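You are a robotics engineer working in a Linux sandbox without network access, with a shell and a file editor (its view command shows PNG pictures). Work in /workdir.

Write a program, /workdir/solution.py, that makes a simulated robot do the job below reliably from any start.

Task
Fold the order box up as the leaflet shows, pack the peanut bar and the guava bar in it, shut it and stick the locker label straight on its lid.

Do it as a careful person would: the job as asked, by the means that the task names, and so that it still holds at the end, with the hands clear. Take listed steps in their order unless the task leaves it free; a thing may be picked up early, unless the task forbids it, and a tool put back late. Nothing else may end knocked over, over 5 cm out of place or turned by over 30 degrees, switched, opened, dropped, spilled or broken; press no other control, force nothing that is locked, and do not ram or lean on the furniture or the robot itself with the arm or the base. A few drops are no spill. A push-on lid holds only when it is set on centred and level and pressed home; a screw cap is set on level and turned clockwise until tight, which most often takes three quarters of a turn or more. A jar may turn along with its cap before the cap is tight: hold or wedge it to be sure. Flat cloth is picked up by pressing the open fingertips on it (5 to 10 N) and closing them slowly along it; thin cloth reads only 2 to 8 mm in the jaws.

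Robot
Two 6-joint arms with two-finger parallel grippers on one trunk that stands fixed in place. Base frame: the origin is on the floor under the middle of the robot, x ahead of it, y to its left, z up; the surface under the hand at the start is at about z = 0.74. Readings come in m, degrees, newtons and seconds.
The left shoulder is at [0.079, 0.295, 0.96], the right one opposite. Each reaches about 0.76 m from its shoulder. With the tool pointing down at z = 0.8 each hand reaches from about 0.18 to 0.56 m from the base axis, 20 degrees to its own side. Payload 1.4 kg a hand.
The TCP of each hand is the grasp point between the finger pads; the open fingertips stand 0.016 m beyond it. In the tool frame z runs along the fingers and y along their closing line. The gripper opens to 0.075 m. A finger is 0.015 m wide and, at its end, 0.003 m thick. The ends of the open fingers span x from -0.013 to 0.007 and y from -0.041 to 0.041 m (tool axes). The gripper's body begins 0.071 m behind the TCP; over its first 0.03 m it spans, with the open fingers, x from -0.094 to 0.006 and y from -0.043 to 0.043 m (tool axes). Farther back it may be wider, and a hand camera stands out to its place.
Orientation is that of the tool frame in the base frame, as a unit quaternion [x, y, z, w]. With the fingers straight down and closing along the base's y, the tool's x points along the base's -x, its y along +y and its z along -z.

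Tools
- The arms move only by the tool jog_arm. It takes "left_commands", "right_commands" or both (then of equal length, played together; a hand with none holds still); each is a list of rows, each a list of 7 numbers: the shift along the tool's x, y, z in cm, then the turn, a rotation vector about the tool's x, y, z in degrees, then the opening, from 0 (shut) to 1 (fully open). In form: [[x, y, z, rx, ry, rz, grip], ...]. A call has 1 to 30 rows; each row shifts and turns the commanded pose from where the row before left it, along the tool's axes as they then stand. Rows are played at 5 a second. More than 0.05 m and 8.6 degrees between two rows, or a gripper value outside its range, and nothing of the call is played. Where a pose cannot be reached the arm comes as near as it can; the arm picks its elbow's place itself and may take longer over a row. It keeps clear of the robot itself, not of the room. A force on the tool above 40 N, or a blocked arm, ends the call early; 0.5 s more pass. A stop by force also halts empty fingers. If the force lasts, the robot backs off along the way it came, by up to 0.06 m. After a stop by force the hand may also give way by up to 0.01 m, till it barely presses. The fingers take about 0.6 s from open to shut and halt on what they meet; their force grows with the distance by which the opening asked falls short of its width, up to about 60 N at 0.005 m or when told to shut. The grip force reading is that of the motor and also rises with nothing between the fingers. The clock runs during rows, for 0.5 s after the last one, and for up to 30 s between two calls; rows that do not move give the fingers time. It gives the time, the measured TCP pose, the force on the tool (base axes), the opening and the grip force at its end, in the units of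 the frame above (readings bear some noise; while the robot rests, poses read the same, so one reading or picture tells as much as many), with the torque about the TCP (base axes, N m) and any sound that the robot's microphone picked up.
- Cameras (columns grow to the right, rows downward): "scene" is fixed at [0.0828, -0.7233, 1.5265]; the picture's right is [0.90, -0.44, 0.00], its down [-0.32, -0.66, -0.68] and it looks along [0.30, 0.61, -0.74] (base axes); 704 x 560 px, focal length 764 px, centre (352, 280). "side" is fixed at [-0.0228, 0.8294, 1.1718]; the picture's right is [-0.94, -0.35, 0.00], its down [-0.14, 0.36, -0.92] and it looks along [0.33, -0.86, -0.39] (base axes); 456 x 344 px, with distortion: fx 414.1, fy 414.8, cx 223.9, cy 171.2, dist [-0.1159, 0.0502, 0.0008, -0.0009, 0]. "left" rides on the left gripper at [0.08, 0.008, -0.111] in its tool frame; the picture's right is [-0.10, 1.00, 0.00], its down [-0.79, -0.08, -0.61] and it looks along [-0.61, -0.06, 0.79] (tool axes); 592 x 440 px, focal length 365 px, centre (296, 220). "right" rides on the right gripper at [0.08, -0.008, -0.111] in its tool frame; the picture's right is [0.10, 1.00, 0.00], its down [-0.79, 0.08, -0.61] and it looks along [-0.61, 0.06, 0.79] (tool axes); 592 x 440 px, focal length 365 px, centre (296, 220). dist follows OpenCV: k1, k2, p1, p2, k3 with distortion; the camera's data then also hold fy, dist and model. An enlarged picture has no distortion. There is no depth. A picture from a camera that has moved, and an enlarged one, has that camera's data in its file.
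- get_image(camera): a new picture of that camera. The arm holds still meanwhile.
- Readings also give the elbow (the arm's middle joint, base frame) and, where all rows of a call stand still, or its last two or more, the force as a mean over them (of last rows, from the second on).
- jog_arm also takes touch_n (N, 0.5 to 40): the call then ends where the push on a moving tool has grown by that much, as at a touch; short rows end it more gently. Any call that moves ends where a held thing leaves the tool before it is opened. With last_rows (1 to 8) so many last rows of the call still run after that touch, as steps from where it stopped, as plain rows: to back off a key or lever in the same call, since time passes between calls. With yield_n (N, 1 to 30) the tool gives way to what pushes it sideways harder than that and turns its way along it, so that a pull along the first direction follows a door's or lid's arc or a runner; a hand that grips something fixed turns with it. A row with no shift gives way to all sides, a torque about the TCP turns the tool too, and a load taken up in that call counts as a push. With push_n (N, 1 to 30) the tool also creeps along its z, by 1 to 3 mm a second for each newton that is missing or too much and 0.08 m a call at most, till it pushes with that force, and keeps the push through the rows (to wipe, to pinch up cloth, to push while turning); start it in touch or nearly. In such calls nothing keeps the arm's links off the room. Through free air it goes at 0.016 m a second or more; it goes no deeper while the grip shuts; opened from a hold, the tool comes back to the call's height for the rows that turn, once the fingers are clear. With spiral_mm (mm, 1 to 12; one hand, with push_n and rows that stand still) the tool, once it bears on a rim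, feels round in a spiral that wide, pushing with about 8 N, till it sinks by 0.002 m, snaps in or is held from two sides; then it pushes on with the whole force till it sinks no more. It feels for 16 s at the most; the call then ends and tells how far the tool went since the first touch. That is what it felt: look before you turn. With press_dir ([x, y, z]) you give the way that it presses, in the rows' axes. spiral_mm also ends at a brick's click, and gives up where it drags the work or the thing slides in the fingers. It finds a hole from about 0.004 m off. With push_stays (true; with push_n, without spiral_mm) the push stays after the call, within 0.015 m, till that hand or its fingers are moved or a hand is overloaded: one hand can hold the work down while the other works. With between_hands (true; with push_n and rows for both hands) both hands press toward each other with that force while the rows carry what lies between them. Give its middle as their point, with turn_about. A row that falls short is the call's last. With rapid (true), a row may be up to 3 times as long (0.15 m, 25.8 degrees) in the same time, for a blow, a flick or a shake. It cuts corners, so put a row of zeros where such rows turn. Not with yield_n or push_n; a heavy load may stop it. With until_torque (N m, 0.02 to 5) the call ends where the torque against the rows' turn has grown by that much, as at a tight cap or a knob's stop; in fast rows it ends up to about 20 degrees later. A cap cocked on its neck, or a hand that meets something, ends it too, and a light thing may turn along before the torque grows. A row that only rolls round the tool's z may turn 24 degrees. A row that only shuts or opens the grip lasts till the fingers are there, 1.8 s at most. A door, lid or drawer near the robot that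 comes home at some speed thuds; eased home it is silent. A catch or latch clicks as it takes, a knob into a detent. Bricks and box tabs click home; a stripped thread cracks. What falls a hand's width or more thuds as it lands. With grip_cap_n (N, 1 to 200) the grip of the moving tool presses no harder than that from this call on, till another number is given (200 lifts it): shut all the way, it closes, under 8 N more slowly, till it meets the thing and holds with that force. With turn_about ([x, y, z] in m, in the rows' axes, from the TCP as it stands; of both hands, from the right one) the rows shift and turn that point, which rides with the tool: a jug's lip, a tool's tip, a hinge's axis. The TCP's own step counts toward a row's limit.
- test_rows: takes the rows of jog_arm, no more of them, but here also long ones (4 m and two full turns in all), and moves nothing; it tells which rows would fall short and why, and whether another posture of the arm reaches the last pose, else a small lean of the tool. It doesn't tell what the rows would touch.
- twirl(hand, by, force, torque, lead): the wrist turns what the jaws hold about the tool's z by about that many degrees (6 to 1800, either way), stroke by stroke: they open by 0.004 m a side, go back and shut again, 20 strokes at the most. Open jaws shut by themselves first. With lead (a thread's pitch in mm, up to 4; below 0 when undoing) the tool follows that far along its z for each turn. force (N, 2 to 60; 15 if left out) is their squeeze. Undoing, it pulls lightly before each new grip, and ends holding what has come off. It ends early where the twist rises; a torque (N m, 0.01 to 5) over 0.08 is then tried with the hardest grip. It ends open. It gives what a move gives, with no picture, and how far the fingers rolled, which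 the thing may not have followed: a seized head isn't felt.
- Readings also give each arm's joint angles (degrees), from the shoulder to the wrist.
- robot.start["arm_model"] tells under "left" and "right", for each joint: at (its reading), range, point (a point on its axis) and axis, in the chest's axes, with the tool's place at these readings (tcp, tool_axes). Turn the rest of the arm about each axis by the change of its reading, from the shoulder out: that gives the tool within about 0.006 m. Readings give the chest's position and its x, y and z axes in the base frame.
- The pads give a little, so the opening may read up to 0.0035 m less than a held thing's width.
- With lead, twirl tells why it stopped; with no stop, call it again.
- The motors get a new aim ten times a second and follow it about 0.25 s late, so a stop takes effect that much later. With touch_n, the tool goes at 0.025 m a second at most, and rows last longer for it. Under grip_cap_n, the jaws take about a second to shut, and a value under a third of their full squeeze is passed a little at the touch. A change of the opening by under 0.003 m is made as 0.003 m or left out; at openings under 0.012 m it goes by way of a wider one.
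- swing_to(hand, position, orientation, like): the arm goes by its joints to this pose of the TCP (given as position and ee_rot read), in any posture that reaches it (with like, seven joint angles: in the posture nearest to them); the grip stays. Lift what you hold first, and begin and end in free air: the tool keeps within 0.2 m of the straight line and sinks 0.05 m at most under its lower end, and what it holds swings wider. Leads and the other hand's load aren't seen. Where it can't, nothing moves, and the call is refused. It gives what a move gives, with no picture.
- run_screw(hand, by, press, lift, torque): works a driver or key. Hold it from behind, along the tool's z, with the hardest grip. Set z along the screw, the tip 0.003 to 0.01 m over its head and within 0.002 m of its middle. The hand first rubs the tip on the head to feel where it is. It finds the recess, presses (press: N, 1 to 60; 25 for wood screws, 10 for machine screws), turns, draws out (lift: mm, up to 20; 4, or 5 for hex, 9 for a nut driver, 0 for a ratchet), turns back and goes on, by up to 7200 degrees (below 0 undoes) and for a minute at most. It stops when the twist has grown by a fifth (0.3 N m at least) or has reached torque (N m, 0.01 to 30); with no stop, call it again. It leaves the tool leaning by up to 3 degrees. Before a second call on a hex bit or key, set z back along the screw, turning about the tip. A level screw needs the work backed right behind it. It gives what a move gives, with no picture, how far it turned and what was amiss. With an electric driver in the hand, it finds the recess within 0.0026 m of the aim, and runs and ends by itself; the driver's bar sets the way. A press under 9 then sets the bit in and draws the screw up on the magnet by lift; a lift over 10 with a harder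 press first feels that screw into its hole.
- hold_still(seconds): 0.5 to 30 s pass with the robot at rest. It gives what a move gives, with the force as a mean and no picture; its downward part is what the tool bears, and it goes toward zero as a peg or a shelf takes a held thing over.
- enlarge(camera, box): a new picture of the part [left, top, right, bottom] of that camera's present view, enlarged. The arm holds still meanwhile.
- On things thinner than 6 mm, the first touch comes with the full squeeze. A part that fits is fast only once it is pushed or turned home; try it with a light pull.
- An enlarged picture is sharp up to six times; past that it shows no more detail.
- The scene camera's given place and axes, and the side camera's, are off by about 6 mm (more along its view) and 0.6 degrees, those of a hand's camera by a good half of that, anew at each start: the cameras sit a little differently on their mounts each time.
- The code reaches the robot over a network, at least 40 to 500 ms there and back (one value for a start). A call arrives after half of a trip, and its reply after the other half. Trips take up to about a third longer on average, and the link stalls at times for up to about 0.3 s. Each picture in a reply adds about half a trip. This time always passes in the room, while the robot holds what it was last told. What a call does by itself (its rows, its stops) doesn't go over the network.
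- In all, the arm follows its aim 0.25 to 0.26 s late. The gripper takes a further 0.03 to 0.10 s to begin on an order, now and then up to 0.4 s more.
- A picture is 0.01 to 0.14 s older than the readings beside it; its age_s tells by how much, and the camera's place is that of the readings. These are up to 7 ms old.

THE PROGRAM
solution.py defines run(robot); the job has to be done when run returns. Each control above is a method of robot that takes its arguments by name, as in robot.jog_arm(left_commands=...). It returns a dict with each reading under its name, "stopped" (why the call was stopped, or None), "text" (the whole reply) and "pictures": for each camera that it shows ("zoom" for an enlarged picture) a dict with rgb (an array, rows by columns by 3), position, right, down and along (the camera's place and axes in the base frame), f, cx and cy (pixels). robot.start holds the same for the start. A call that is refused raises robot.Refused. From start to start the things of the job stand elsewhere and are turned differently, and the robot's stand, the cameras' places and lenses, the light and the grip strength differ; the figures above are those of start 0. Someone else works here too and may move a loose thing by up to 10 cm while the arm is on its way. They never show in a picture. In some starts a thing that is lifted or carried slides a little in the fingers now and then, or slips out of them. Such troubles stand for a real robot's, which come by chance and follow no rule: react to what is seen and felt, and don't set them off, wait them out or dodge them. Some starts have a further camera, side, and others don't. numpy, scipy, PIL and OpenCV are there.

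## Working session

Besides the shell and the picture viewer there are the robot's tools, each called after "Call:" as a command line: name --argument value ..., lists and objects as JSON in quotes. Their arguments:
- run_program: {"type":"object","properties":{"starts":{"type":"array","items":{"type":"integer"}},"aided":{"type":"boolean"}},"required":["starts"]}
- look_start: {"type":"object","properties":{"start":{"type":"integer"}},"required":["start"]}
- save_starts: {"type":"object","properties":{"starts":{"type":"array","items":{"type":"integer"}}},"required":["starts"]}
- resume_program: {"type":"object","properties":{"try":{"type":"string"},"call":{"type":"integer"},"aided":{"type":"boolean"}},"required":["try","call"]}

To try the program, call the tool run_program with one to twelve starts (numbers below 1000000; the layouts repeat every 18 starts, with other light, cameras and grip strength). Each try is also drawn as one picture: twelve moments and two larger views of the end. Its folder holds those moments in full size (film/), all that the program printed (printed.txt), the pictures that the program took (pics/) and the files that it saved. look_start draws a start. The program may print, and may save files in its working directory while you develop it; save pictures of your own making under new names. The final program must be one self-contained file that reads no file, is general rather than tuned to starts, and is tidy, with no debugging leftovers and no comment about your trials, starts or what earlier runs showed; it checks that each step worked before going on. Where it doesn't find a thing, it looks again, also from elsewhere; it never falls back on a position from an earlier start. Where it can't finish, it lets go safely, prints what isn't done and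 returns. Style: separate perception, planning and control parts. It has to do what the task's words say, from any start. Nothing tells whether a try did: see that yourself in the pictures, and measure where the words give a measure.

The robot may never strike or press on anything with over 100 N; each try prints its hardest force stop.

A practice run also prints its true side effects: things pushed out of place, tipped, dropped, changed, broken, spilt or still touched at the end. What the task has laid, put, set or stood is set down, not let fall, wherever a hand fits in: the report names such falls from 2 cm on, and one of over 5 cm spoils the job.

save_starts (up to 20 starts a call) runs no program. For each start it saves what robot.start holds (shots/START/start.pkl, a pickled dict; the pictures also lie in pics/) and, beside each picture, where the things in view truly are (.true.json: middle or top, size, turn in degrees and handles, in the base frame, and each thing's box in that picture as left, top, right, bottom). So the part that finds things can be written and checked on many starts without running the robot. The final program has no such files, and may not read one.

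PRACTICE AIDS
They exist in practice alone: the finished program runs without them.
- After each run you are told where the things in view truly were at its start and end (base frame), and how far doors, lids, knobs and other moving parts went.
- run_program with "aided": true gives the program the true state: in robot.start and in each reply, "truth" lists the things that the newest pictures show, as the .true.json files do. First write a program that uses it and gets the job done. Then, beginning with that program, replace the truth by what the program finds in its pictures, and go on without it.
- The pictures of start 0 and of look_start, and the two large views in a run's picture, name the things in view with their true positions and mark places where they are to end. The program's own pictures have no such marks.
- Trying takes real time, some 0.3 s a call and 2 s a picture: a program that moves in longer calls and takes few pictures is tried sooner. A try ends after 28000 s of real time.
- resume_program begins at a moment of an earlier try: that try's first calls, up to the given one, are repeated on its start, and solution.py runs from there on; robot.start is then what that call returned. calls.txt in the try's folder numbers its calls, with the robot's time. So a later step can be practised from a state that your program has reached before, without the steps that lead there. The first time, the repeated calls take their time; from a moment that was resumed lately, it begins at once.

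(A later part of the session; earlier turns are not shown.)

```bash
cd /workdir; cat src/g0_body.py src/g1_hands.py
```

```text
# ==============================================================================================
# CONTROL: the soft arms, aimed so that the fingertips go where they should
# ==============================================================================================

BREAKAWAY = 0.15  # degrees of travel over which a joint's friction turns round


def trailing(side, q, slip):
    """The degrees by which each joint trails its command when it has last moved that way."""
    load = AS_BUILT[side].gravity_torque(q)
    band = [0.43, 0.27, 0.32, 0.85, 0.82, 0.68] + np.abs(load) * [0, 0.14, 0.14, 0.27, 0.49, 0]
    return band * slip + [-0.09, 0.07, -0.28, 0.22, -0.03, -0.01] + load * [0, -0.03, -0.01, -0.09, -0.34, 0]


def read_pose(reply, side):
    """Where the motors say that the fingertips are."""
    return pose(Rotation.from_quat(reply[side + "_ee_rot"]).as_matrix(), reply[side + "_position"]) @ TCP_TO_TIP


class Arm:
    def __init__(self, side, reply):
        self.side, self.built = side, AS_BUILT[side]
        self.model = ArmModel(side, inv(read_pose(reply, side)) @ camera_pose(reply["pictures"][side]))
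        self.slip = np.zeros(6)  # the way in which each joint has last moved
        self.read(reply)
        self.aimed_opening = min(self.opening, WIDEST)
        self.restart()

    def read(self, reply):
        q = joints_from_reading(self.side, reply[self.side + "_joint angles"])
        J = self.built.jacobian(q, TCP_TO_TIP[2, 3])
        finer = np.array(reply[self.side + "_position"]) - (self.built.forward(q) @ TIP_TO_TCP)[:3, 3]
        self.q = q + np.degrees(J.T @ np.linalg.solve(J @ J.T + 0.002 * np.eye(3), finer))
        self.opening, self.reading = reply[self.side + "_opening"], read_pose(reply, self.side)

    def restart(self):
        self.command, self.slip, self.trim, self.push = self.reading, np.zeros(6), np.zeros(6), np.zeros(3)
        self.aim, self.aimed_q = self.tip, self.q.copy()

    @property
    def chain(self):
        return self.model.chain

    @property
    def true_joints(self):
        return self.q + self.model.error(self.q, self.slip)

    @property
    def tip(self):
        return self.chain.forward(self.true_joints)

    def command_for(self, tip, push):
        """The pose to ask for so that, past friction and give, the tips get there with that force."""
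        q = self.chain.inverse(tip)
        q = q - self.model.error(q, np.zeros(6))
        self.slip = np.clip(self.slip + (q - self.aimed_q) / BREAKAWAY, -1, 1)
        self.aim, self.aimed_q, self.push = tip, q, push
        lead = trailing(self.side, q, self.slip) - self.model.play * self.slip + self.trim
        return self.built.forward(np.clip(q + lead + push @ self.built.give(q), JOINT_LOW - 3, JOINT_HIGH + 3))

    def make_up(self, share, most=4.0):
        """Trims the command by a share of what the joints lack, up to so many newtons' worth."""
        miss = share * (self.aimed_q - self.q - self.model.play * self.slip)
        slip = np.clip(self.slip + miss / BREAKAWAY, -1, 1)
        trim, self.slip = self.trim + miss - (slip - self.slip) * BREAKAWAY, slip
        force = np.linalg.lstsq(self.built.give(self.q).T, trim, rcond=None)[0]
        self.trim = trim / max(1.0, np.linalg.norm(force) / most)

    def exerted(self):
        """The force of the fingertips, judged by how far the joints trail their commands."""
        lag = self.built.inverse(self.command) - self.q - trailing(self.side, self.q, self.slip)
        return np.linalg.lstsq(self.built.give(self.q).T, lag, rcond=None)[0]


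class Body:
    """Both arms and the cameras."""

    def __init__(self, robot):
        self.robot = robot
        self.arms = {side: Arm(side, robot.start) for side in SIDES}
        self.heard = ""

    def call(self, name, **arguments):
        reply = getattr(self.robot, name)(**arguments)
        if "left_position" in reply:
            for arm in self.arms.values():
                arm.read(reply)
            self.heard += reply["text"]
        return reply

    def follow(self, **steps):
        """Leads one hand, or both together, through their steps."""
        now = {side: Step(self.arms[side].aim, self.arms[side].aimed_opening, self.arms[side].push) for side in steps}
        course = []
        for goals in zip(*steps.values()):
            goals = dict(zip(steps, goals))
            count = 1
            for side, goal in goals.items():
                distance, angle = gap(now[side].tip, goal.tip)
                change = np.linalg.norm((goal.push - now[side].push) * [1, 1, 0.25])
                count = max(count, *np.ceil([distance / goal.pace, angle / 7, change / 1.5,
                                             abs(goal.opening - now[side].opening) / 0.025]).astype(int))
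            course += [{side: Step(blend(now[side].tip, goal.tip, s), (1 - s) * now[side].opening + s * goal.opening,
                                   (1 - s) * now[side].push + s * goal.push) for side, goal in goals.items()}
                       for s in np.arange(1, count + 1) / count]
            now = goals
        if any(np.isnan(self.arms[side].chain.inverse(np.array([goals[side].tip for goals in course]))).any() for side in steps):
            raise Failure("out of the arm's reach")
        while course:
            course = course[self._play(course):]

    def _rows(self, goals):
        """The rows that take each hand on to its goal."""
        ends = {side: (self.arms[side].command, self.arms[side].command_for(goal.tip, goal.push))
                for side, goal in goals.items()}
        count = max(int(max(distance / 0.048, angle / 8.3)) + 1 for distance, angle in (gap(*e) for e in ends.values()))
        rows = [{} for _ in range(count)]
        for side, (start, end) in ends.items():
            arm = self.arms[side]
            arm.aimed_opening = float(np.clip(goals[side].opening, 0, WIDEST))
            for i, row in enumerate(rows):
                command = blend(start, end, (i + 1) / count)
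                change, arm.command = TCP_TO_TIP @ inv(arm.command) @ command @ TIP_TO_TCP, command
                row[side] = [*(100 * change[:3, 3]).tolist(), *np.degrees(log_rot(change[:3, :3])).tolist(),
                             arm.aimed_opening / WIDEST]
        return rows

    def _play(self, course):
        """Plays as much of the course as one call takes and tells how many of its goals that was."""
        rows, reached = [], []
        while len(rows) < 26 and len(set(reached)) < len(course):
            more = self._rows(course[len(set(reached))])
            rows, reached = rows + more, reached + [len(set(reached)) + 1] * len(more)
        reply = self.call("jog_arm", **{side + "_commands": [row[side] for row in rows] for side in course[0]})
        if not reply["stopped"] and "out of reach" not in reply["text"]:
            return reached[-1]
        for side in course[0]:
            if not self.regain(side) and "%s hand" % OTHER[side] not in reply["text"]:
                self.arms[side].restart()
        parted = re.search(r"row (\d+).*left the tool", reply["stopped"] or "")
        if not parted:
            raise Failure("a move ended early: %s" % (reply["stopped"] or "out of reach"))
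        return reached[min(int(parted[1]), len(rows)) - 1]

    def regain(self, side):
        """Makes the commanded pose known again, as is needed after a move that was cut short; tells whether that worked."""
        arm = self.arms[side]
        tcp, here = arm.reading @ TIP_TO_TCP, arm.reading
        try:
            self.call("swing_to", hand=side, position=tcp[:3, 3].tolist(), like=joints_to_reading(side, arm.q),
                      orientation=Rotation.from_matrix(tcp[:3, :3]).as_quat().tolist())
        except self.robot.Refused:
            return False
        arm.restart()
        arm.command = here
        return True

    def check_arrival(self, side):
        """In free air, a hand that rests far from its aim has another commanded pose than is thought."""
        arm = self.arms[side]
        goal = Step(arm.aim, arm.aimed_opening)
        if gap(arm.tip, arm.aim)[0] > 0.006 and self.regain(side):
            self.follow(**{side: [goal] * 2})

    def squeeze(self, side, force=200.0, opening=0.0, rows=4):
        """Takes the fingers to this opening, with no more than this force from now on. What they hold is let go first."""
        arm, row = self.arms[side], [0.0] * 6 + [opening / WIDEST]
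        if opening > arm.aimed_opening:
            self.call("jog_arm", **{side + "_commands": [row] * rows})
            rows = 1
        arm.aimed_opening = opening
        self.call("jog_arm", grip_cap_n=force, **{side + "_commands": [row] * rows})

    def settle(self, side, tolerance=0.002, tries=2):
        """In free air, trims the command until the tips are at their aim."""
        arm = self.arms[side]
        for _ in range(tries):
            if np.linalg.norm((arm.tip - arm.aim)[:3, 3] * [1, 1, 0.4]) < tolerance:
                break
            goal = Step(arm.aim, arm.aimed_opening)
            arm.make_up(0.6)
            try:
                self.follow(**{side: [goal] * 2})
            except Failure:
                return self.follow(**{side: [goal] * 2})
        arm.trim = np.zeros(6)
MIDDLE = np.array([0.38, 0.04, TABLE])  # of the work place


def lookout(side, bearing, distance=0.28):
    """A tip pose beside the work place from which the hand's camera looks over it."""
    way = np.array([cos(bearing), SIGN[side] * sin(bearing), 0.0])
    return pose(hand(SIGN[side] * bearing + 180, 30 * way), MIDDLE + distance * way + 0.19 * Z)


def sections(move):
    """The steps of a move, parted after each one at which the outcome is checked."""
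    ends = [0] + [i + 1 for i, step in enumerate(move.steps[:-1]) if step.check] + [None]
    return [move.steps[a:b] for a, b in zip(ends, ends[1:])]


def moved(steps, by):
    return [replace(step, tip=by @ step.tip, push=by[:3, :3] @ step.push) for step in steps]


class Hands:
    """Planned moves of the two hands."""

    def __init__(self, body, world):
        self.body, self.world, self.arms = body, world, body.arms
        self.planner = Planner(world, body.arms)
        self.holding, self.last_way = None, (None, None)
        self.rests = {side: self._rests(side) for side in SIDES}

    def _rests(self, side):
        """The lookouts at which an arm may wait, each at the cost of what it hides from the scene camera."""
        eye, chain, moves = self.body.robot.start["pictures"]["scene"]["position"], self.arms[side].chain, []
        spots = MIDDLE + np.array(list(product((-0.07, 0.07), (-0.15, 0, 0.15), (0, 0.12))))
        sight = spots[:, None] + unit(eye - spots)[:, None] * np.arange(0, 0.8, 0.02)[:, None]
        for bearing, distance in product(range(70, 125, 10), (0.28, 0.34, 0.5, 0.62)):
            tip = lookout(side, bearing, distance)
            room = ball_gaps((sight, 0.0), arm_balls(chain, np.nan_to_num(chain.inverse(tip)), WIDEST))
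            moves.append(Move(side, [Step(tip, WIDEST)], 5 * np.mean(room < 0) + ((bearing - 95) / 50) ** 2 + distance + 2 * (distance > 0.4)))
        return moves

    def travel(self, side, goal, opening=None, load=None):
        arm = self.arms[side]
        opening = arm.aimed_opening if opening is None else opening
        joints, _ = self.planner.way(side, goal, max(opening, arm.opening), load)
        tips = arm.chain.forward(joints)
        progress = np.r_[0, np.cumsum([max(d / 0.03, a / 6.5) for d, a in map(gap, tips[:-1], tips[1:])])]
        count = int(progress[-1]) + 2
        marks = np.r_[np.arange(1, count - 1), count - 1.3, count - 1] / (count - 1) * progress[-1]
        joints = np.array([np.interp(marks, progress, column) for column in joints.T]).T
        openings = np.interp(marks, [0, progress[-1] * 0.8 + 1e-9], [arm.aimed_opening, opening])
        arm.trim = np.zeros(6)
        self.body.follow(**{side: [Step(tip, o, pace=0.04) for tip, o in zip(arm.chain.forward(joints), openings)]})
        self.body.check_arrival(side)

    def is_at(self, move):
        return gap(self.arms[move.side].aim, move.steps[0].tip)[0] < 0.01

    def rest(self, move):
        if not self.is_at(move):
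            self.travel(move.side, move.steps[0].tip, WIDEST)

    def park(self, *sides):
        for side in sides:
            self.rest(self.planner.best(self.rests[side], ()))

    def approach(self, move):
        """Brings a hand to the start of its move; the other one gets out of its way unless it holds the box."""
        self.last_way = move.side, move.note
        if not self.holding:
            self.rest(self.planner.best_beside(self.rests[OTHER[move.side]], (), move, 0.05))
        self.travel(move.side, move.steps[0].tip, move.steps[0].opening)

    def with_present(self, holds):
        """The holds, and the one that is already taken if it is like one of them."""
        is_alike = self.holding and any((hold.side, hold.note) == (self.holding.side, self.holding.note) for hold in holds)
        return holds + [replace(self.holding, cost=-0.3)] if is_alike else holds

    def has_hold(self, hold):
        return bool(self.holding and hold) and self.holding.side == hold.side and self.holding.steps is hold.steps

    def take_hold(self, hold):
        self.lead(hold.side, hold.steps)
        self.holding = hold

    def let_go(self):
        if self.holding:
            (first, *_, last), side, self.holding = self.holding.steps, self.holding.side, None
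            opening = [Step(last.tip, first.opening, squeeze=FULL_GRIP)] * (first.opening != last.opening)
            self.lead(side, [Step(last.tip, last.opening), *opening, first])

    def withdraw(self, side):
        """Takes a hand off whatever it bears on or pinches."""
        arm = self.arms[side]
        if self.holding and self.holding.side == side:
            self.let_go()
        elif not any(map(self.is_at, self.rests[side])):
            tip, opening = arm.tip, min(arm.opening + 0.015, WIDEST)
            steps = [Step(tip, arm.aimed_opening), Step(tip, opening, squeeze=FULL_GRIP)]
            moves = [Move(side, steps + [Step(shifted(drawn_back(tip, s * back), s * up * Z), opening) for s in (0.5, 1.0)], -back)
                     for back, up in ((0.06, 0.0), (0.05, 0.02), (0.025, 0.04), (0.0, 0.05), (0.02, 0.0), (0.0, 0.02))]
            self.lead(side, self.planner.best(moves, None).steps)

    def lead(self, side, steps):
        arm, stretch = self.arms[side], []
        for step, following in zip(steps, steps[1:] + [None]):
            self.world.bend(step.angles)
            if step.box is not None:
                self.world.box = step.box
            if step.squeeze:
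                self.body.squeeze(side, step.squeeze, step.opening)
                continue
            stretch.append(step)
            if step.exact or step.dwell or step.tracked or not following or following.squeeze:
                arm.trim = arm.trim * stretch[0].tracked
                for part in [stretch] + [[step, step]] * bool(step.tracked and step.dwell):
                    self.body.follow(**{side: part}, **self._bracing(side, part))
                    if step.tracked:
                        arm.make_up(0.7)
                stretch = []
            if step.exact:
                self.body.settle(side)
            if step.dwell:
                self.body.call("hold_still", seconds=step.dwell)

    def _bracing(self, side, steps):
        """Steps for the holding hand, which takes up a part of the other's sideways push."""
        if not self.holding or self.holding.side == side:
            return {}
        held = self.holding.steps[-1]
        pushes = [step.push * [0.5, 0.5, 0] for step in steps]
        return {OTHER[side]: [replace(held, push=held.push - p / max(1, np.linalg.norm(p) / 6)) for p in pushes]}
```

```bash
cd /workdir; python3 sm.py 099 16 22 55 65
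```

```text
S55: [16]; #637 tuck_folds R c0.6; box 390,106,-5.5 back=91? tuck=36; #655 tuck_folds R c0.1; box 388,107,-5.8 back=89? tuck=71; [17]; #668 wing_folds L c2.2 margin4; regain right -2,-4,-5; lw=-3?; lw=0; box 386,109,-5.7 lw=22; #709 wing_folds L c3.0 margin5; back=91; back=90? lw=88; #746 box_returns L c0.0; box 385,105,-0.9; #762 wing_folds L c1.3; lw=97; [18]; #790 wing_folds R c2.5; box 383,108,-1.2 back=92? lid=3 rw=24; #828 wing_folds R c3.6; rw=21?; rw=23; back=90? lid=0 rw=91; [19]; #863 lid_shuts L 25 c0.2; box 381,108,-0.7 lid=70 tuck=133(!128); lid=53 tuck=64; #893 lid_shuts R 25 c0.2; box 401,112,4.5 lid=73 tuck=82; **19@908 the tuck flap isn't inside the front wall; lid=53; #917 lid_shuts L 15 c0.5; box 418,113,0.4 E-6.2,0.5,0.5 back=91(!84) lid=75(!81) tuck=85; **19@931 the tuck flap isn't inside the front wall; **19@931 EXC; 1607s real 2866 cpu 107 pics 401
S65: [16]; #564 tuck_folds R c0.3; front=90?; stopped in row 9 (right hand): the held thing left the tool; regain right 45,26,-16; box 385,99,1.4 front=88? tuck=37?; #585 tuck_folds R c0.1; front=90? back=89? tuck=67?; [17]; #598 wing_folds L c1.2; regain left 9,10,-2; box 383,99,2.8 front=91? lid=-2? lw=95; [18]; #634 wing_folds R c2.3; box 380,97,3.3; box 376,99,2.2 front=89? back=91? lid=1? rw=22; #672 wing_folds R c3.5; front=91; box 374,99,2.5; front=88? back=90? lid=-1? rw=87; #711 wing_folds R c3.1 margin8; front=90; tuck=65?; front=88? rw=77; **18@740 EXC; 1376s real 2519 cpu 95 pics 331
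```

```bash
cd /workdir; ls runs/099_start55 runs/099_start65; cat src/f2_moves.py
```

```text
runs/099_start55:
calls.txt
ck_0.pkl
ck_1.pkl
ck_10.pkl
ck_11.pkl
ck_12.pkl
ck_13.pkl
ck_14.pkl
ck_15.pkl
ck_16.pkl
ck_17.pkl
ck_18.pkl
ck_19.pkl
ck_2.pkl
ck_3.pkl
ck_4.pkl
ck_5.pkl
ck_6.pkl
ck_7.pkl
ck_8.pkl
ck_9.pkl
film.png
log.txt
looks.pkl
printed.txt
solution.py

runs/099_start65:
calls.txt
ck_0.pkl
ck_1.pkl
ck_10.pkl
ck_11.pkl
ck_12.pkl
ck_13.pkl
ck_14.pkl
ck_15.pkl
ck_16.pkl
ck_17.pkl
ck_18.pkl
ck_2.pkl
ck_3.pkl
ck_4.pkl
ck_5.pkl
ck_6.pkl
ck_7.pkl
ck_8.pkl
ck_9.pkl
film.png
log.txt
looks.pkl
printed.txt
solution.py
BAR_BALLS = np.vstack([chain_of_balls((-34, y, 0, 10), (34, y, 0, 10), 4) for y in (-17, 17)])


def bar_grips(bar, hand_leans):
    """Ways to take a bar by its long sides: the tip pose in the bar's frame, and the steps up to the lift."""
    for side, turn, lean in product(SIDES, (0, 180), hand_leans):
        held = standing(hand(0, lean), np.array([-0.005, 0, -0.004]), 0.06)
        grasp = bar @ pose(rot(Z, turn)) @ held
        yield side, lean, held, [Step(drawn_back(grasp, 0.075), WIDEST), Step(drawn_back(grasp, 0.025), WIDEST, exact=True),
                                 Step(grasp, WIDEST, pace=0.005), Step(grasp, squeeze=5.0),
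                                 Step(shifted(grasp, 0.015 * Z), check=True)]


def bar_packs(world, bar, across):
    """Ways to lay a bar from front to back in the tray, this many mm left of its middle. The hand
    leans toward the robot there, so that it clears the lid."""
    moves = []
    for side, lean, held, steps in bar_grips(bar, [(-30, 0), (-36, 0)]):
        def laid(back, height, opening=0.0, inward=0.0, **more):
            place = np.array([back, across - np.sign(across) * inward, height + 10]) * MM
            return Step(world.box @ pose(p=place) @ held, opening, **more)

        steps = steps + [laid(-2, 80, inward=10), laid(-2, 66, inward=5, exact=True), laid(0, 8), laid(9, 4, pace=0.004),
                         laid(9, 0, push=-3 * Z, pace=0.003), laid(9, 0), laid(9, 0, 0.06, squeeze=FULL_GRIP),
                         laid(2, 25, 0.06), laid(-6, 80, 0.06, 10)]
        moves.append(Move(side, steps, (lean[0] / 60) ** 2, lean))
    return moves


def bar_shifts(bar, goals):
    """Ways to put a bar down elsewhere on the table; each goal comes with its cost."""
    moves = []
    for side, lean, held, steps in bar_grips(bar, list(product((-45, -30, -15, 0, 15, 25), (0, -12, 12)))):
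        for cost, goal in goals:
            laid = goal @ held
            ending = [Step(shifted(laid, 0.015 * Z)), Step(laid, push=-3 * Z, pace=0.004), Step(laid),
                      Step(laid, WIDEST, squeeze=FULL_GRIP), Step(shifted(laid, 0.05 * Z), WIDEST)]
            moves.append(Move(side, steps + ending, cost + (lean[0] / 40) ** 2 + (lean[1] / 10) ** 2, (lean, *goal[:2, 3])))
    return moves


# A wing's angle, and the left hand's heading and lean as it sweeps it there, under the tuck flap
WING_SWEEP = [(0, -70, 0, 60), (55, -70, -10, 62), (110, -72, -22, 68), (165, -78, -26, 77)]


def wing_folds(world, side, goal):
    name, mirror = side + " wing", SIGN[side]
    course, moves = there_and_back(world.angles[name], goal, 22), []
    states = [{name: angle, "lid": world.angles["lid"] + 8 * effort * cos(angle * 0.75)} for angle, effort, _ in course]
    frames = [world.frames(**state)[name] for state in states]
    for turn, upright in product((0, -20, 20), (0, 18)):
        steps = []
        for (angle, effort, is_goal), state, frame in zip(course, states, frames):
            heading, ahead, out = looked_up(WING_SWEEP, angle)
            out -= np.interp(angle, [55, 120], [upright, 0])
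            tip = pose(world.box[:3, :3] @ hand(mirror * (heading + turn), (ahead, mirror * out)), apply(frame, [0.158, mirror * 0.117, 0]))
            steps.append(Step(against(frame, name, tip, -frame[:3, 2])[0], 0.0, 2.8 * effort * frame[:3, 2], state,
                              dwell=is_goal * SETTING, tracked=effort == 1))
        first, last = (shifted(steps[i].tip, -0.015 * frames[i][:3, 2]) for i in (0, -1))
        clear = 0.04 * mirror * world.box[:3, 1] + 0.02 * Z
        steps = [Step(shifted(first, clear)), Step(first, exact=True)] + steps
        steps += [Step(tip, angles=steps[-1].angles) for tip in (last, shifted(last, clear))]
        moves.append(Move(side, steps, abs(turn) / 40 + upright / 50, (turn, upright)))
    return moves


def tuck_folds(world, goal):
    """Ways to pinch the tuck flap of the upright lid and bend it forward; the upper finger alone then
    presses it on, along the lid, so that the lid's own crease stays as it is."""
    leaning = {"lid": -3.0}
    upright, hinge, moves, start = Hinge(world, "tuck"), Hinge(world, "tuck", **leaning), [], world.angles["tuck"]
    for side, flip, slant, along in product(SIDES, (1, -1), (15, 30, 45), (0, 20, 40)):
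        finger = OuterFinger(hinge, 53.4, -SIGN[side] * along, flip, -SIGN[side] * slant)

        def pressing(angle, force, **more):
            tilt, overlap, opening, back = (np.interp(angle, [100, goal], ends) for ends in ((16, 22), (19, 24), (20, 32), (0.1, 0.4)))
            step = finger.under(angle, tilt, overlap, opening, pace=0.005, **more)
            return replace(step, push=force * (back * world.box[:3, 0] - Z))

        grip = Step(pose(astride(upright, start, flip, finger.slant), upright.point(finger.along, 39, start)))
        steps = [Step(drawn_back(grip.tip, 0.05), 0.04), Step(grip.tip, 0.04, exact=True), grip, grip]
        folds = carried(world, "tuck", grip, [{"tuck": a, **leaning} for a in span(start, 80, 21)[1:]])
        steps += [replace(step, push=-6.5 * sin(step.angles["tuck"]) * Z) for step in folds]
        steps += [pressing(105, 6), pressing(goal, 5.5, dwell=3.0), pressing(95, 1.5), pressing(70, 0)]
        steps += [replace(steps[-1], tip=drawn_back(shifted(steps[-1].tip, 0.008 * Z), by)) for by in (0.0, 0.05)]
        moves.append(Move(side, steps, (slant / 60) ** 2, (flip, slant, along)))
    return moves


@dataclass
class Wedge:
    """A hand astride the ridge between the lid and its bent tuck flap, leaning to its own side by the slant."""
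    world: World
    side: str
    slant: float

    def facing(self, lean):
        """The hand's orientation, leaning toward the box's front, and the way from its front finger to its rear one."""
        mirror = SIGN[self.side]
        R = self.world.box[:3, :3] @ rot(Y, -lean) @ hand(-90 * mirror, (0, self.slant * mirror))
        return R, mirror * R[:, 1]

    def on(self, name, beyond, state):
        """The point of a panel's outside that lies this many mm beyond the ridge, and the way into the panel there."""
        frame = self.world.frames(**state)[name]
        return apply(frame, np.array([223.6 + beyond, SIGN[self.side] * 28, -1.5]) * MM), frame[:3, 2]

    def step(self, lid, tuck, spare=0.0, push=0.0, clear=0.0, radius=30.0, **more):
        """The front finger bears on the tuck flap at this radius; the rear one keeps the spare mm from the lid."""
        state, lean = {"lid": lid, "tuck": tuck}, max(lid - 38, 0)
        (R, rearward), (front, _), (ridge, inward) = self.facing(lean), self.on("tuck", radius, state), self.on("lid", 0, state)
        opening = min((ridge - front) @ inward / (rearward @ inward) + spare * MM, WIDEST)
        push = push * self.world.box[:3, :3] @ [sin(lean / 2), 0, -cos(lean / 2)]
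        return Step(pose(R, front + rearward * opening / 2 + clear * MM * Z), opening, push, state, 0.005, **more)

    def pressing(self, lid, push, lean=-4.0, opening=0.064, clear=0.0, **more):
        """The rear finger bears on the lid."""
        state, (R, rearward) = {"lid": lid, "tuck": 100.0}, self.facing(lean)
        return Step(pose(R, self.on("lid", -32, state)[0] - opening / 2 * rearward + clear * MM * Z), opening, -push * Z, state, 0.005, **more)


WEDGED = 126  # with the tuck flap bent this far the wedge doesn't slip, and the flap keeps the spring that holds the lid shut


def wedges(world):
    return [Wedge(world, side, slant) for side, slant in product(SIDES, (15, 25, 35))]


def lid_shuts(world):
    """Ways to shut the lid: one finger bends the tuck flap far in, the other closes on the lid behind
    it, and the two carry that wedge down until the flap is inside the front wall. The rear finger
    then presses the lid home."""
    moves, lid, tuck = [], max(world.angles["lid"], 0.0), world.angles["tuck"]
    for wedge in wedges(world):
        at = wedge.step
        steps = [at(lid, tuck, 25, clear=35), at(lid, tuck, 25, clear=15, exact=True)]
        steps += [at(lid, bent, spare, push, radius=radius, tracked=True)
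                  for bent, spare, push, radius in ((tuck + 15, 15, 2.5, 28), (110, 4, 4, 28), (WEDGED, 0, 3.5, 33))]
        steps += [at(down, WEDGED, 0, np.interp(down, [15, 50], [2.0, 1.0]), radius=33, tracked=True) for down in span(min(lid + 16, 60), 70, 18)]
        steps[-1].check = True
        steps += [wedge.pressing(74, 2, 18, 0.046), wedge.pressing(76, 2, 5), wedge.pressing(80, 2), wedge.pressing(90, 3),
                  wedge.pressing(91, 10, dwell=SETTING), wedge.pressing(90, 0), wedge.pressing(90, 0, clear=50)]
        moves.append(Move(wedge.side, steps, abs(wedge.slant - 25) / 30, wedge.slant))
    return moves


PINCH = np.array([-0.009, 0.0, 0.0])  # where the fingers meet on the label
HANGING_STRIP = turn_about(PINCH, Y, 30) @ inv(STRIP_TO_LABEL)  # and about where its coloured strip then droops to


def label_grip(angle, flip, slant):
    """In the label's frame, the tip pose that pinches its near edge by the faces, with the hand raised by the angle."""
    return pose(rot(Y, angle - 90) @ hand(-90 * flip, (0, slant)), PINCH)


def lid_middle(world):
    return pose(world.box[:3, :3], apply(world.frames()["lid"], [0.1689, 0, -CARD / 2]))


def on_lower_finger(tip, opening, **more):
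    """The step at which the lower of the two open fingers is where the shut ones are in this pose."""
    return Step(shifted(tip, opening / 2 * tip[:3, 1] * np.sign(tip[2, 1])), opening, **more)


def label_takes(world, label):
    """Ways to get a finger under the part of the label that stands out from the feeder, to pinch it
    and to peel it off; each ends in the pose in which that grip lays it on the lid."""
    moves = []
    for side, way in product(SIDES, product((40, 48, 56), (1, -1), (0, -15, -30, 15, 30))):
        grip, wide = label_grip(*way), 29 / cos(way[0])

        def at(x, z, opening=0.0, **more):
            return on_lower_finger(label @ shifted(grip, np.array([x, 0, z]) * MM), opening * MM, **more)

        steps = [at(-35, 25, wide), at(-26, -19, wide), at(0, -19, wide, exact=True), at(0, -9, wide * 0.55, pace=0.004),
                 at(0, -4, 10, pace=0.003), at(0, -4, 10), at(1, -1, 0), at(1, -1, squeeze=25.0), at(0, 14, pace=0.003),
                 at(-10, 45, pace=0.004, check=True), Step(shifted(lid_middle(world) @ grip, 0.05 * Z)), Step(lid_middle(world) @ grip)]
        moves.append(Move(side, steps, ((way[0] - 35) / 18) ** 2 + (way[2] / 30) ** 2, way))
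    return moves


def label_laying(world, side, held):
    """The steps that lay down a label whose strip has this pose in the hand: its far edge comes first, and the
    rest is turned down about that. Then those that draw the lower finger out from under it."""
    lid, tip = lid_middle(world), pose(HANGING_STRIP[:3, :3]) @ inv(held)
    (x, y, z), R = tip[:3, 3], tip[:3, :3]
    length, droop = np.hypot(x, z) + 0.005, np.degrees(np.arctan2(z, -x))
    arc = [lid @ pose(R, (0.023 - length * cos(angle), y, length * sin(angle))) for angle in np.linspace(droop, 5, 4)]
    out = shifted(arc[-1], -0.028 * unit(arc[-1][:3, 2] * [1, 1, 0] + lid[:3, 0]))
    return Move(side, [Step(shifted(arc[0], 0.025 * Z)), Step(shifted(arc[0], 0.012 * Z), exact=True),
                       *(Step(tip, pace=0.003) for tip in arc), Step(arc[-1], push=-2 * Z, check=True),
                       on_lower_finger(arc[-1], 0.01), on_lower_finger(arc[-1], 0.01, squeeze=FULL_GRIP),
                       on_lower_finger(out, 0.01, pace=0.003), on_lower_finger(drawn_back(out, 0.03), 0.01)])


def label_holds(world, side):
    """Ways to press the label's far part on the lid while the other hand still has its near edge."""
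    moves, lid = [], lid_middle(world)
    for heading, ahead, out in product((-120, -90, -60, -30, 0), (0, 12, 24), (25, 40, 52)):
        tip = lid @ standing(hand(SIGN[side] * heading, (ahead, SIGN[side] * out)), np.array([0.012, SIGN[side] * 0.024, 0]))
        steps = [Step(drawn_back(tip, 0.045)), Step(shifted(tip, 0.008 * Z), exact=True), Step(tip, pace=0.003), Step(tip, push=-6 * Z)]
        moves.append(Move(side, steps, (out / 80) ** 2, (heading, ahead, out)))
    return moves


def label_presses(world):
    """Ways to press the label on all over, from its middle outward, with both fingertips."""
    moves, lid = [], lid_middle(world)
    for side, lean in product(SIDES, (0, -12, -24)):
        steps = []
        for opening, row in product((0.008, 0.027, 0.046, 0.064), (0.0, 0.015, -0.015)):
            tip = lid @ standing(hand(0, (lean, 0)), row * X)
            above = Step(shifted(tip, 0.008 * Z), opening)
            steps += [replace(above, exact=not steps), Step(tip, opening, pace=0.004), *[Step(tip, opening, -7 * Z)] * 3, above, above]
        moves.append(Move(side, [Step(shifted(steps[0].tip, 0.03 * Z))] + steps, (lean / 16) ** 2, lean))
    return moves
```

```bash
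cd /workdir; python3 sm.py 099 16 22 57 58; cat dev/b_harness.py
```

```text
S57: [16]; #564 tuck_folds R c0.6; li=90?; box 385,75,1.2 tuck=60 li=94; [17]; #579 wing_folds L c1.3; lw=2? li=90?; lw=4; lw=95 li=94; [18]; #613 wing_folds R c2.6; box 383,75,1.0 tuck=57?; tuck=60 rw=93; [19]; #647 box_returns L c0.0; li=90?; regain left -6,-1,0; box 382,72,29.5 li=94; #666 lid_shuts L 25 c0.3; front=86?; box 381,68,29.5 front=89 back=91 lid=74 tuck=127; lid=91(!86) tuck=98?; [20]; #692 label_takes R c0.3; spot right label 467,-288,39.8 E1.6,-0.9,1.7 z1; held true -6,2,4 yaw -1.4 tilt 41 seen -9,2,2 yaw/roll-1.1,-1.9; tuck=88 li=90?; #707 beside L c0.1; li=94; spot scene label 383,67,29.5 E-1.7,-1.0,-0.6 z-1; [21]; #726 label_presses L 0 c0.0; spot scene label 383,68,29.3 E-1.2,-0.8,-0.8 z-1; DONE; FINAL label 2,-1,57 yaw 0 tilt 2 lw=95 lt=85 li=94; 1349s real 2406 cpu 105 pics 329
S58: **13@588 the tabs didn't click into their slots; [16]; #676 tuck_folds L c0.4; box 380,40,-5.7 lid=-1? tuck=60?; [17]; #689 wing_folds L c1.2; front=90; front=92? lw=93; [18]; #725 wing_folds R c2.1; front=90; rw=93; [19]; #758 lid_shuts L 25 c0.2; box 376,37,-6.0 back=91 lid=71 tuck=132; lid=84? tuck=118?; [20]; #783 label_takes R c0.1; regain right -2,1,-5; spot right label 532,-264,-32.8 E1.3,-1.5,-0.1 z2; held true -8,-3,1 yaw -0.3 tilt 40 seen -9,-2,-2 yaw/roll-0.3,0.1; lid=91 tuck=88; #800 beside L c0.2; spot scene label 377,36,-6.2 E-0.5,1.4,-0.5 z-1; [21]; #817 label_presses L 0 c0.0; spot scene label 377,36,-6.2 E-0.5,1.3,-0.5 z-1; DONE; FINAL label 1,-2,57 yaw 0 tilt 2 lw=93 rw=93; 1400s real 2521 cpu 111 pics 376
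ROBOT=None; RESUME=None; OVERRIDE=False; STOP=None; DEVTRIES=None; WATCH={}
class D: pass
def dev_init():
    global V; V=D(); V.n=0; V.t=0; V.fresh=0; V.truth={}; V.G=None; V.looks=[]; V.pics=[]; V.places={}; V.shown={}; V.stage=0; V.tb=None
def log(*a):
    t=re.sub(r'np\.(float|int)\d+\(([^)]*)\)',r'\2',' '.join(map(str,a))).replace('array','')
    if DRY: OUT.append(t)
    else: open('log.txt','a').write(f'{V.n} {V.t:.0f}s {t}\n')
OUT=[]
def note(r):
    for t in r.get('truth') or []: V.truth[t['name']]=dict(t,n=V.n)
    V.t=r.get('t',V.t)
def patch(cls,name):
    old=getattr(cls,name)
    def deco(f): setattr(cls,name,lambda *a,**k:f(old,*a,**k))
    return deco
@patch(Body,'call')
def _(old,s,name,**kw):
    V.n+=1
    if DRY:
        for a in s.arms.values(): a.q=a.aimed_q.copy(); a.opening=a.aimed_opening
        V.t+=.7+.2*len(kw.get('left_commands') or kw.get('right_commands') or [])+kw.get('seconds',0)
        return dict(stopped=None,text='')
    if name not in('get_image','enlarge'): V.fresh=V.n
    r=old(s,name,**kw); note(r)
    if name=='enlarge': p=r['pictures']['zoom']; V.pics.append((V.n,kw['camera'],p['f'],p['cx'],p['cy']))
    elif 'left_position' in r:
        for l in r['text'].split('\n'):
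            if l and not l.startswith(('t:','left_','right_','chest','left joints','right joints','stops so')): log('  >>',l[:110])
    return r
@patch(Body,'regain')
def _(old,s,side):
    a=s.arms[side]; e=rr((a.tip-a.aim)[:3,3]*1e3); r=old(s,side); log('   regain',side,e,'' if r else 'REFUSED'); return r
def fresh(n): return V.truth.get(n,{'n':-1})['n']>=V.fresh
def truebox(w):
    T=V.truth
    if not fresh('order box'): return None,0
    b=T['order box']; a=b['yaw']+90; c=np.array(b['centre']); A=[];Bq=[]; tip=np.degrees(np.arcsin(np.clip((c[2]-.7415)/.0565,0,1))) if b['tilt']>2 and V.stage<=3 else 0.
    if tip and b['tilt']<40: tip=b['tilt']
    f=lambda u:.0565+(u-.0565)*cos(tip)
    if w.box is not None: a0=yawof(w.box); a=a0+wrap(a-a0,180)
    for n,p in (('left outer wall',(0,.0932)),('right outer wall',(0,-.0932)),('front wall',(-.0565,0)),('back wall',(.0565,0))):
        if fresh('order box '+n): A.append(p); Bq.append(T['order box '+n]['pivot'][:2])
    A=np.array(A+[(0,0.)]);A[:,0]=f(A[:,0]);Bq=np.array(Bq+[c[:2]])
    if len(A)>3:
        a0,b0=A-A.mean(0),Bq-Bq.mean(0); a2=np.degrees(np.arctan2((a0[:,0]*b0[:,1]-a0[:,1]*b0[:,0]).sum(),(a0*b0).sum())); a+=np.clip(wrap(a2-a),-.5,.5)
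    R=rot(Z,a); return pose(R,[*(Bq-A@R[:2,:2].T).mean(0),.7415]),tip
def trueangles(w):
    B,tip=truebox(w); A={k:V.truth['order box '+v]['now'] for k,v in TN.items() if fresh('order box '+v)}
    if B is not None: A['bottom']=tip
    if 'back' in A: A['back']-=tip
    return B,A
def truething(n):
    t=V.truth.get({'label':'locker label'}.get(n,n))
    return None if not t else (np.eye(4) if V.G is None else V.G)@pose(rot(Z,t['yaw']+90),t['centre'])
dpose=lambda A,B,p=360:rr([*((A-B)[:2,3]*1e3),wrap(yawof(A)-yawof(B),p)],1)
bstr=lambda B:f'{B[0,3]*1e3:.0f},{B[1,3]*1e3:.0f},{yawof(B):.1f}'
@patch(Eyes,'view')
def _(old,s,camera,*a,**k):
    v=old(s,camera,*a,**k); v.rec=dict(pic=V.pics[-1],run=os.path.basename(os.getcwd()),place=v.place,white=s.white[camera],doubt=v.doubt); V.places[V.n]=v.place; V.views.append(v) if hasattr(V,'views') else 0; return v
@patch(Fit,'support')
def _(old,s,*a):
    r=old(s,*a)
    if not a and 'V' in globals(): V.sup=r
    return r
@patch(Eyes,'look')
def _(old,s,*a,**k):
    w=s.world
    if DRY: w.worked={}; return 0.
    rec=dict(box=w.box,angles=dict(w.angles),worked=dict(w.worked),fast=set(w.fast),k=k,stage=V.stage,arms={x:(m.true_joints,m.opening,m.model.values) for x,m in s.body.arms.items()}); V.views=[]; err=None; t0=time.process_time()
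    try: d=old(s,*a,**k)
    except Failure as e: err=e; d=0.
    B,A=trueangles(w); rec.update(n=V.n,views=[v.rec for v in V.views],est=(w.box,dict(w.angles))); del V.views; t=''; bad=False
    if B is not None and V.G is not None:
        B=V.G@B; bad=apart(B,w.box)>.005; t=f' E{dpose(w.box,B)}'*int(apart(B,w.box)>.0025); tl=V.truth['order box']['tilt']; t+=f' TILT{tl}'*(tl>1)
    rec['true']=(B if V.G is not None else None,A); V.looks.append(rec)
    for n in NAMES:
        e=w.angles[n]; x=A.get(n); wrong=x is not None and abs(e-x)>(12 if n.endswith(('top','inner')) else 5)
        if wrong or abs((e if x is None else x)-V.shown.get(n,0))>(1.5 if n in('front','back') else 2.5): t+=f' {ab(n)}={e:.0f}?' if x is None else f' {ab(n)}={x:.0f}'+f'(!{e:.0f})'*int(wrong); V.shown[n]=e if x is None else x
        if wrong and OVERRIDE: w.angles[n]=x
    if V.tb is None or apart(V.tb,w.box)>.002: t=' box '+bstr(w.box)+t; V.tb=w.box
    if t or V.sup[1]<.55: log(f'   look {V.sup[1]:.2f}{t}')
    if OVERRIDE and (bad or err) and B is not None: w.box=B; w.worked={}; return apart(B,rec['box'])
    if err: raise err
    return d
@patch(Eyes,'spot')
def _(old,s,camera,name,near=None,*a,**k):
    if DRY: return near
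    r=old(s,camera,name,near,*a,**k); T=truething(name)
    if r is None or T is None or V.G is not None and (V.stage or np.linalg.norm((r-T)[:2,3])>.003): log('   spot',camera,name,'None' if r is None else bstr(r)+('' if T is None else ' E'+dpose(r,T,180)+' z%.0f'%((r-T)[2,3]*1e3)))
    return r
@patch(Eyes,'is_in_box')
def _(old,s,n):
    if DRY: return True
    r=old(s,n); t=V.truth[n]; log('   in box',r,rr(apply(inv(s.world.box)@V.G,t['centre'])*1e3),'yaw %.0f'%wrap(t['yaw']+90-yawof(s.world.box),180),'tilt',t['tilt']); return r
@patch(Eyes,'measure_arms')
def _(old,s):
    old(s); s.view('scene',around(s.world.box[:3,3],.1)) if V.truth else 0; B=truebox(s.world)[0]
    if B is not None: V.G=s.world.box@inv(B)
    log('   cal %.2f'%s.misfit,*(rr(a.model.values[3,:5],1) for a in s.body.arms.values()),'G',dpose(s.world.box,B) if B is not None else '')
@patch(Eyes,'_take_shot')
def _(old,s,*a):
    r=old(s,*a)
    if not r: log('   shot failed',a,rr(V.sup,2))
    return r
@patch(Eyes,'survey')
def _(old,s):
    old(s); w=s.world; log('   edge %.3f'%w.table_edge,'leaflet',None if w.leaflet is None else bstr(w.leaflet))
def explain(P,m,touched=(),other=None):
    ch=P.arms[m.side].chain; q=ch.inverse(np.array([s.tip for s in m.steps])); o={}; op=np.array([s.opening for s in m.steps])
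    for i,s in enumerate(m.steps):
        g,b=P.gaps(arm_balls(ch,q[i],s.opening),s,touched)
        for n in g:
            if g[n]<b[n].berth*.5: o[ab(n)]=min(o.get(ab(n),(99,0)),(int(g[n]*1e3),i))
    if other:
        a=P.arms[other.side]; g=ball_gaps(arm_balls(ch,q,op),arm_balls(a.chain,a.chain.inverse(other.steps[-1].tip),other.steps[-1].opening))
        if g.min()<.022: o['ARM']=(int(g.min()*1e3),int(g.argmin()))
    g=P.own_room(m.side,q,op,np.array([s.push for s in m.steps]))
    if g.min()<.015: o['OWN']=(int(g.min()*1e3),int(g.argmin()))
    mg=joint_margin(P.as_read(m.side,q)).min()
    return f'{m.side[0].upper()} {m.note} c{m.cost:.1f} '+' '.join(f'{k}:{v[0]}@{v[1]}' for k,v in o.items())+f' margin{mg:.0f}'*int(mg<8)
def why(P,moves,n=2):
    o=[]
    for m in moves:
        ch=P.arms[m.side].chain; q=ch.inverse(np.array([s.tip for s in m.steps])); j=joint_margin(P.as_read(m.side,q)); sh=np.nan_to_num(P.own_room(m.side,q,np.array([s.opening for s in m.steps]),np.array([s.push for s in m.steps])),nan=1)
        o.append((min(j.min(),sh.min()*1e3-8),m.side,m.note,'step',int(j.argmin()),rr(q[j.argmin()]),'own',int(sh.argmin()),int(sh.min()*1e3)))
    for e in sorted(o,key=lambda e:-e[0])[:n]: log('  why %.0f'%e[0],*e[1:])
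def caller():
    f=sys._getframe(3); w=f.f_locals.get('ways'); return getattr(getattr(w,'func',w),'__name__',f.f_code.co_name)
@patch(Planner,'best')
def _(old,s,moves,touched,*a,**k):
    c=caller()
    if c[0]=='_' or c in('withdraw','park'): return old(s,moves,touched,*a,**k)
    try: m=old(s,moves,touched,*a,**k)
    except Failure:
        if c!='can_pack': why(s,moves)
        raise
    if c!='can_pack': log(' #',c,explain(s,m,touched))
    return m
@patch(Planner,'best_beside')
def _(old,s,moves,touched,other,*a):
    m=old(s,moves,touched,other,*a)
    if caller()!='approach': log(' #  beside',explain(s,m,touched))
    elif np.linalg.norm((m.steps[0].tip[:3,3]-MIDDLE)[:2])>.4: log(' #  far rest',m.side,'%.1f'%m.cost)
    return m
@patch(Eyes,'held_strip')
def _(old,s,g):
    if DRY: return g
    r=old(s,g); t=V.truth['locker label']; T=truething('label'); L=g@STRIP_TO_LABEL; F=pose(rot(Z,yawof(L)),L[:3,3]); loc=lambda p:rr(apply(inv(F),p)*1e3)
    log('   held true',loc(T[:3,3]),'yaw %.1f tilt %d'%(wrap(yawof(T)-yawof(F),180),t['tilt']),'seen',None if r is None else loc((r@STRIP_TO_LABEL)[:3,3])+' yaw/roll'+rr(np.degrees((inv(F)@r)[[0,2],1])*[-1,1],1)); return r
@patch(Eyes,'label_on')
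def _(old,s,lid): return lid if DRY else old(s,lid)
@patch(Planner,'best_with_hold')
def _(old,s,moves,touched,holds):
    if caller()=='first_place_cost': return old(s,moves,touched,holds)
    try: m,h=old(s,moves,touched,holds)
    except Failure: why(s,moves); raise
    log(' #',caller(),explain(s,m,touched,h),'| hold','same' if JOB.hands.has_hold(h) else explain(s,replace(h,steps=h.steps[-1:]),h.pinches)); return m,h
@patch(Planner,'way')
def _(old,s,side,*a,**k):
    r=old(s,side,*a,**k)
    if r[1]>4:
        A=s.arms[side]; O=s.arms[OTHER[side]]; b=arm_balls(A.chain,r[0],a[1]); g,_=s.gaps(b,Step(None),()); g['ARM']=ball_gaps(b,arm_balls(O.chain,O.true_joints,O.opening)); g['OWN']=s.own_room(side,r[0],a[1])
        log('   WAY',side,'%.1f'%r[1],sys._getframe(3).f_code.co_name,*(f'{ab(n)}:{v.min()*1e3:.0f}@{v.argmin()}' for n,v in g.items() if v.min()<(.02 if n.isupper() else .008)))
    return r
@patch(Hands,'lead')
def _(old,s,side,steps):
    W=WATCH.get(V.stage)
    if DRY or not W or len(steps)<W.get('min',8): return old(s,side,steps)
    for i,st in enumerate(steps):
        old(s,side,[st]); a=s.arms[side]
        for c in W.get('cams',['scene']): JOB.eyes.view(c,around(a.tip[:3,3],W.get('r',.07)) if c not in SIDES else None)
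        B,A=trueangles(s.world)
        log(f'     {i}',' '.join(f'{ab(n)}={A[n]:.0f}' for n in W['names'] if n in A),'tip',rr(apply(inv(s.world.box),a.tip[:3,3])*1e3),'e',rr((a.tip-a.aim)[:3,3]*1e3),'f',rr(a.exerted(),1),'o%.0f'%(a.opening*1e3),'' if B is None else 'B'+dpose(V.G@B,s.world.box)+' t%d'%V.truth['order box']['tilt'])
class Pk(pickle.Pickler):
    def persistent_id(s,o):
        if isinstance(o,type) and globals().get(o.__name__) is o and o.__module__==Body.__module__: return o.__name__
        if o is ROBOT: return 'ROBOT'
class Uk(pickle.Unpickler):
    def persistent_load(s,i): return globals()[i]
def logged(act):
    def f():
        try: act()
        except Failure as e: log('  FAIL',e,[x.name for x in traceback.extract_tb(e.__traceback__) if x.name not in('f','_','<lambda>','expect')]); raise
    return f
def stages_loop(job):
    global TRIES
    st=job.stages()
    while V.stage<len(st) and V.stage!=STOP:
        what,act,done=st[V.stage]
        if not DRY: L,V.looks=V.looks,[]; Pk(open(f'ck_{V.stage}.pkl','wb')).dump((job,V)); V.looks=L
        log(f'== {V.stage} {what}'+('' if DRY else f' (real {time.time()-T0:.0f} cpu {time.process_time():.0f})'))
        job.attempt(what,logged(act),done); V.stage+=1
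def final():
    for c in JOB.eyes.fixed: JOB.eyes.view(c,around(JOB.world.box[:3,3]+.04*Z,.12))
    B,A=trueangles(JOB.world); L=V.truth['locker label']
    return 'label '+rr(apply(inv(B),L['centre'])*1e3)+' yaw %.0f tilt %d'%(wrap(L['yaw']+90-yawof(B),180),L['tilt'])+''.join(f' {ab(n)}={A[n]:.0f}' for n in A if abs(A[n]-90)>2.5 and n!='bottom')
def refresh(j):
    b=j.hands.body; b.robot=D(); b.robot.start={'pictures':j.eyes.first}; j.hands.rests={s:j.hands._rests(s) for s in SIDES}; b.robot=ROBOT; j.__dict__.setdefault('label_taken',False); j.hands.__dict__.setdefault('last_way',(None,None)); j.planner.setbacks=[]; j.world.worked=conv(j.world.worked,j.world.angles)
def run(robot):
    global ROBOT,JOB,V,T0; ROBOT=robot; dev_init(); T0=time.time()
    try:
        if RESUME: JOB,V=Uk(open('/workdir/runs/%s/ck_%d.pkl'%(RESUME[0].replace('_','_start'),RESUME[1]),'rb')).load(); refresh(JOB)
        else: note(robot.start); JOB=Job(robot)
        globals().get('main',stages_loop)(JOB); log('DONE' if STOP is None else 'STOPPED')
    except Exception as e: log('EXC',repr(e),[(f.name,f.lineno) for f in traceback.extract_tb(e.__traceback__) if f.name not in('f','_','<lambda>')][2:])
    if V.stage>19 and SHUT and V.G is not None: log('FINAL',final())
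    log(f'end real {time.time()-T0:.0f} cpu {time.process_time():.0f} pics {len(V.pics)}'); pickle.dump(dict(looks=V.looks,pics=V.pics,places=V.places),open('looks.pkl','wb'))
def dry(S,show=True,edge=None):
    global JOB,expect,ROBOT; dev_init(); OUT.clear(); ROBOT=R=D(); R.start=pickle.load(open(f'/workdir/shots/{S}/start.pkl','rb')); R.Refused=KeyError
    job=JOB=Job(R); w=job.world; V.truth={k:dict(v,n=0) for k,v in start_truth(S).items()}; w.box=truebox(w)[0]
    w.bars={n:truething(n) for n in BARS}; w.label=truething('label'); w.table_edge,w.leaflet=pickle.load(open('/workdir/tmp/lay.pkl','rb'))[S]
    job.surveyed=True; V.stage=1; expect=lambda c,o:None; job.hands.park(*SIDES)
    try: stages_loop(job)
    except Failure as e: log('EXC',e)
    log('t=%.0f calls %d'%(V.t,V.n))
    if show: print('\n'.join(OUT))
```

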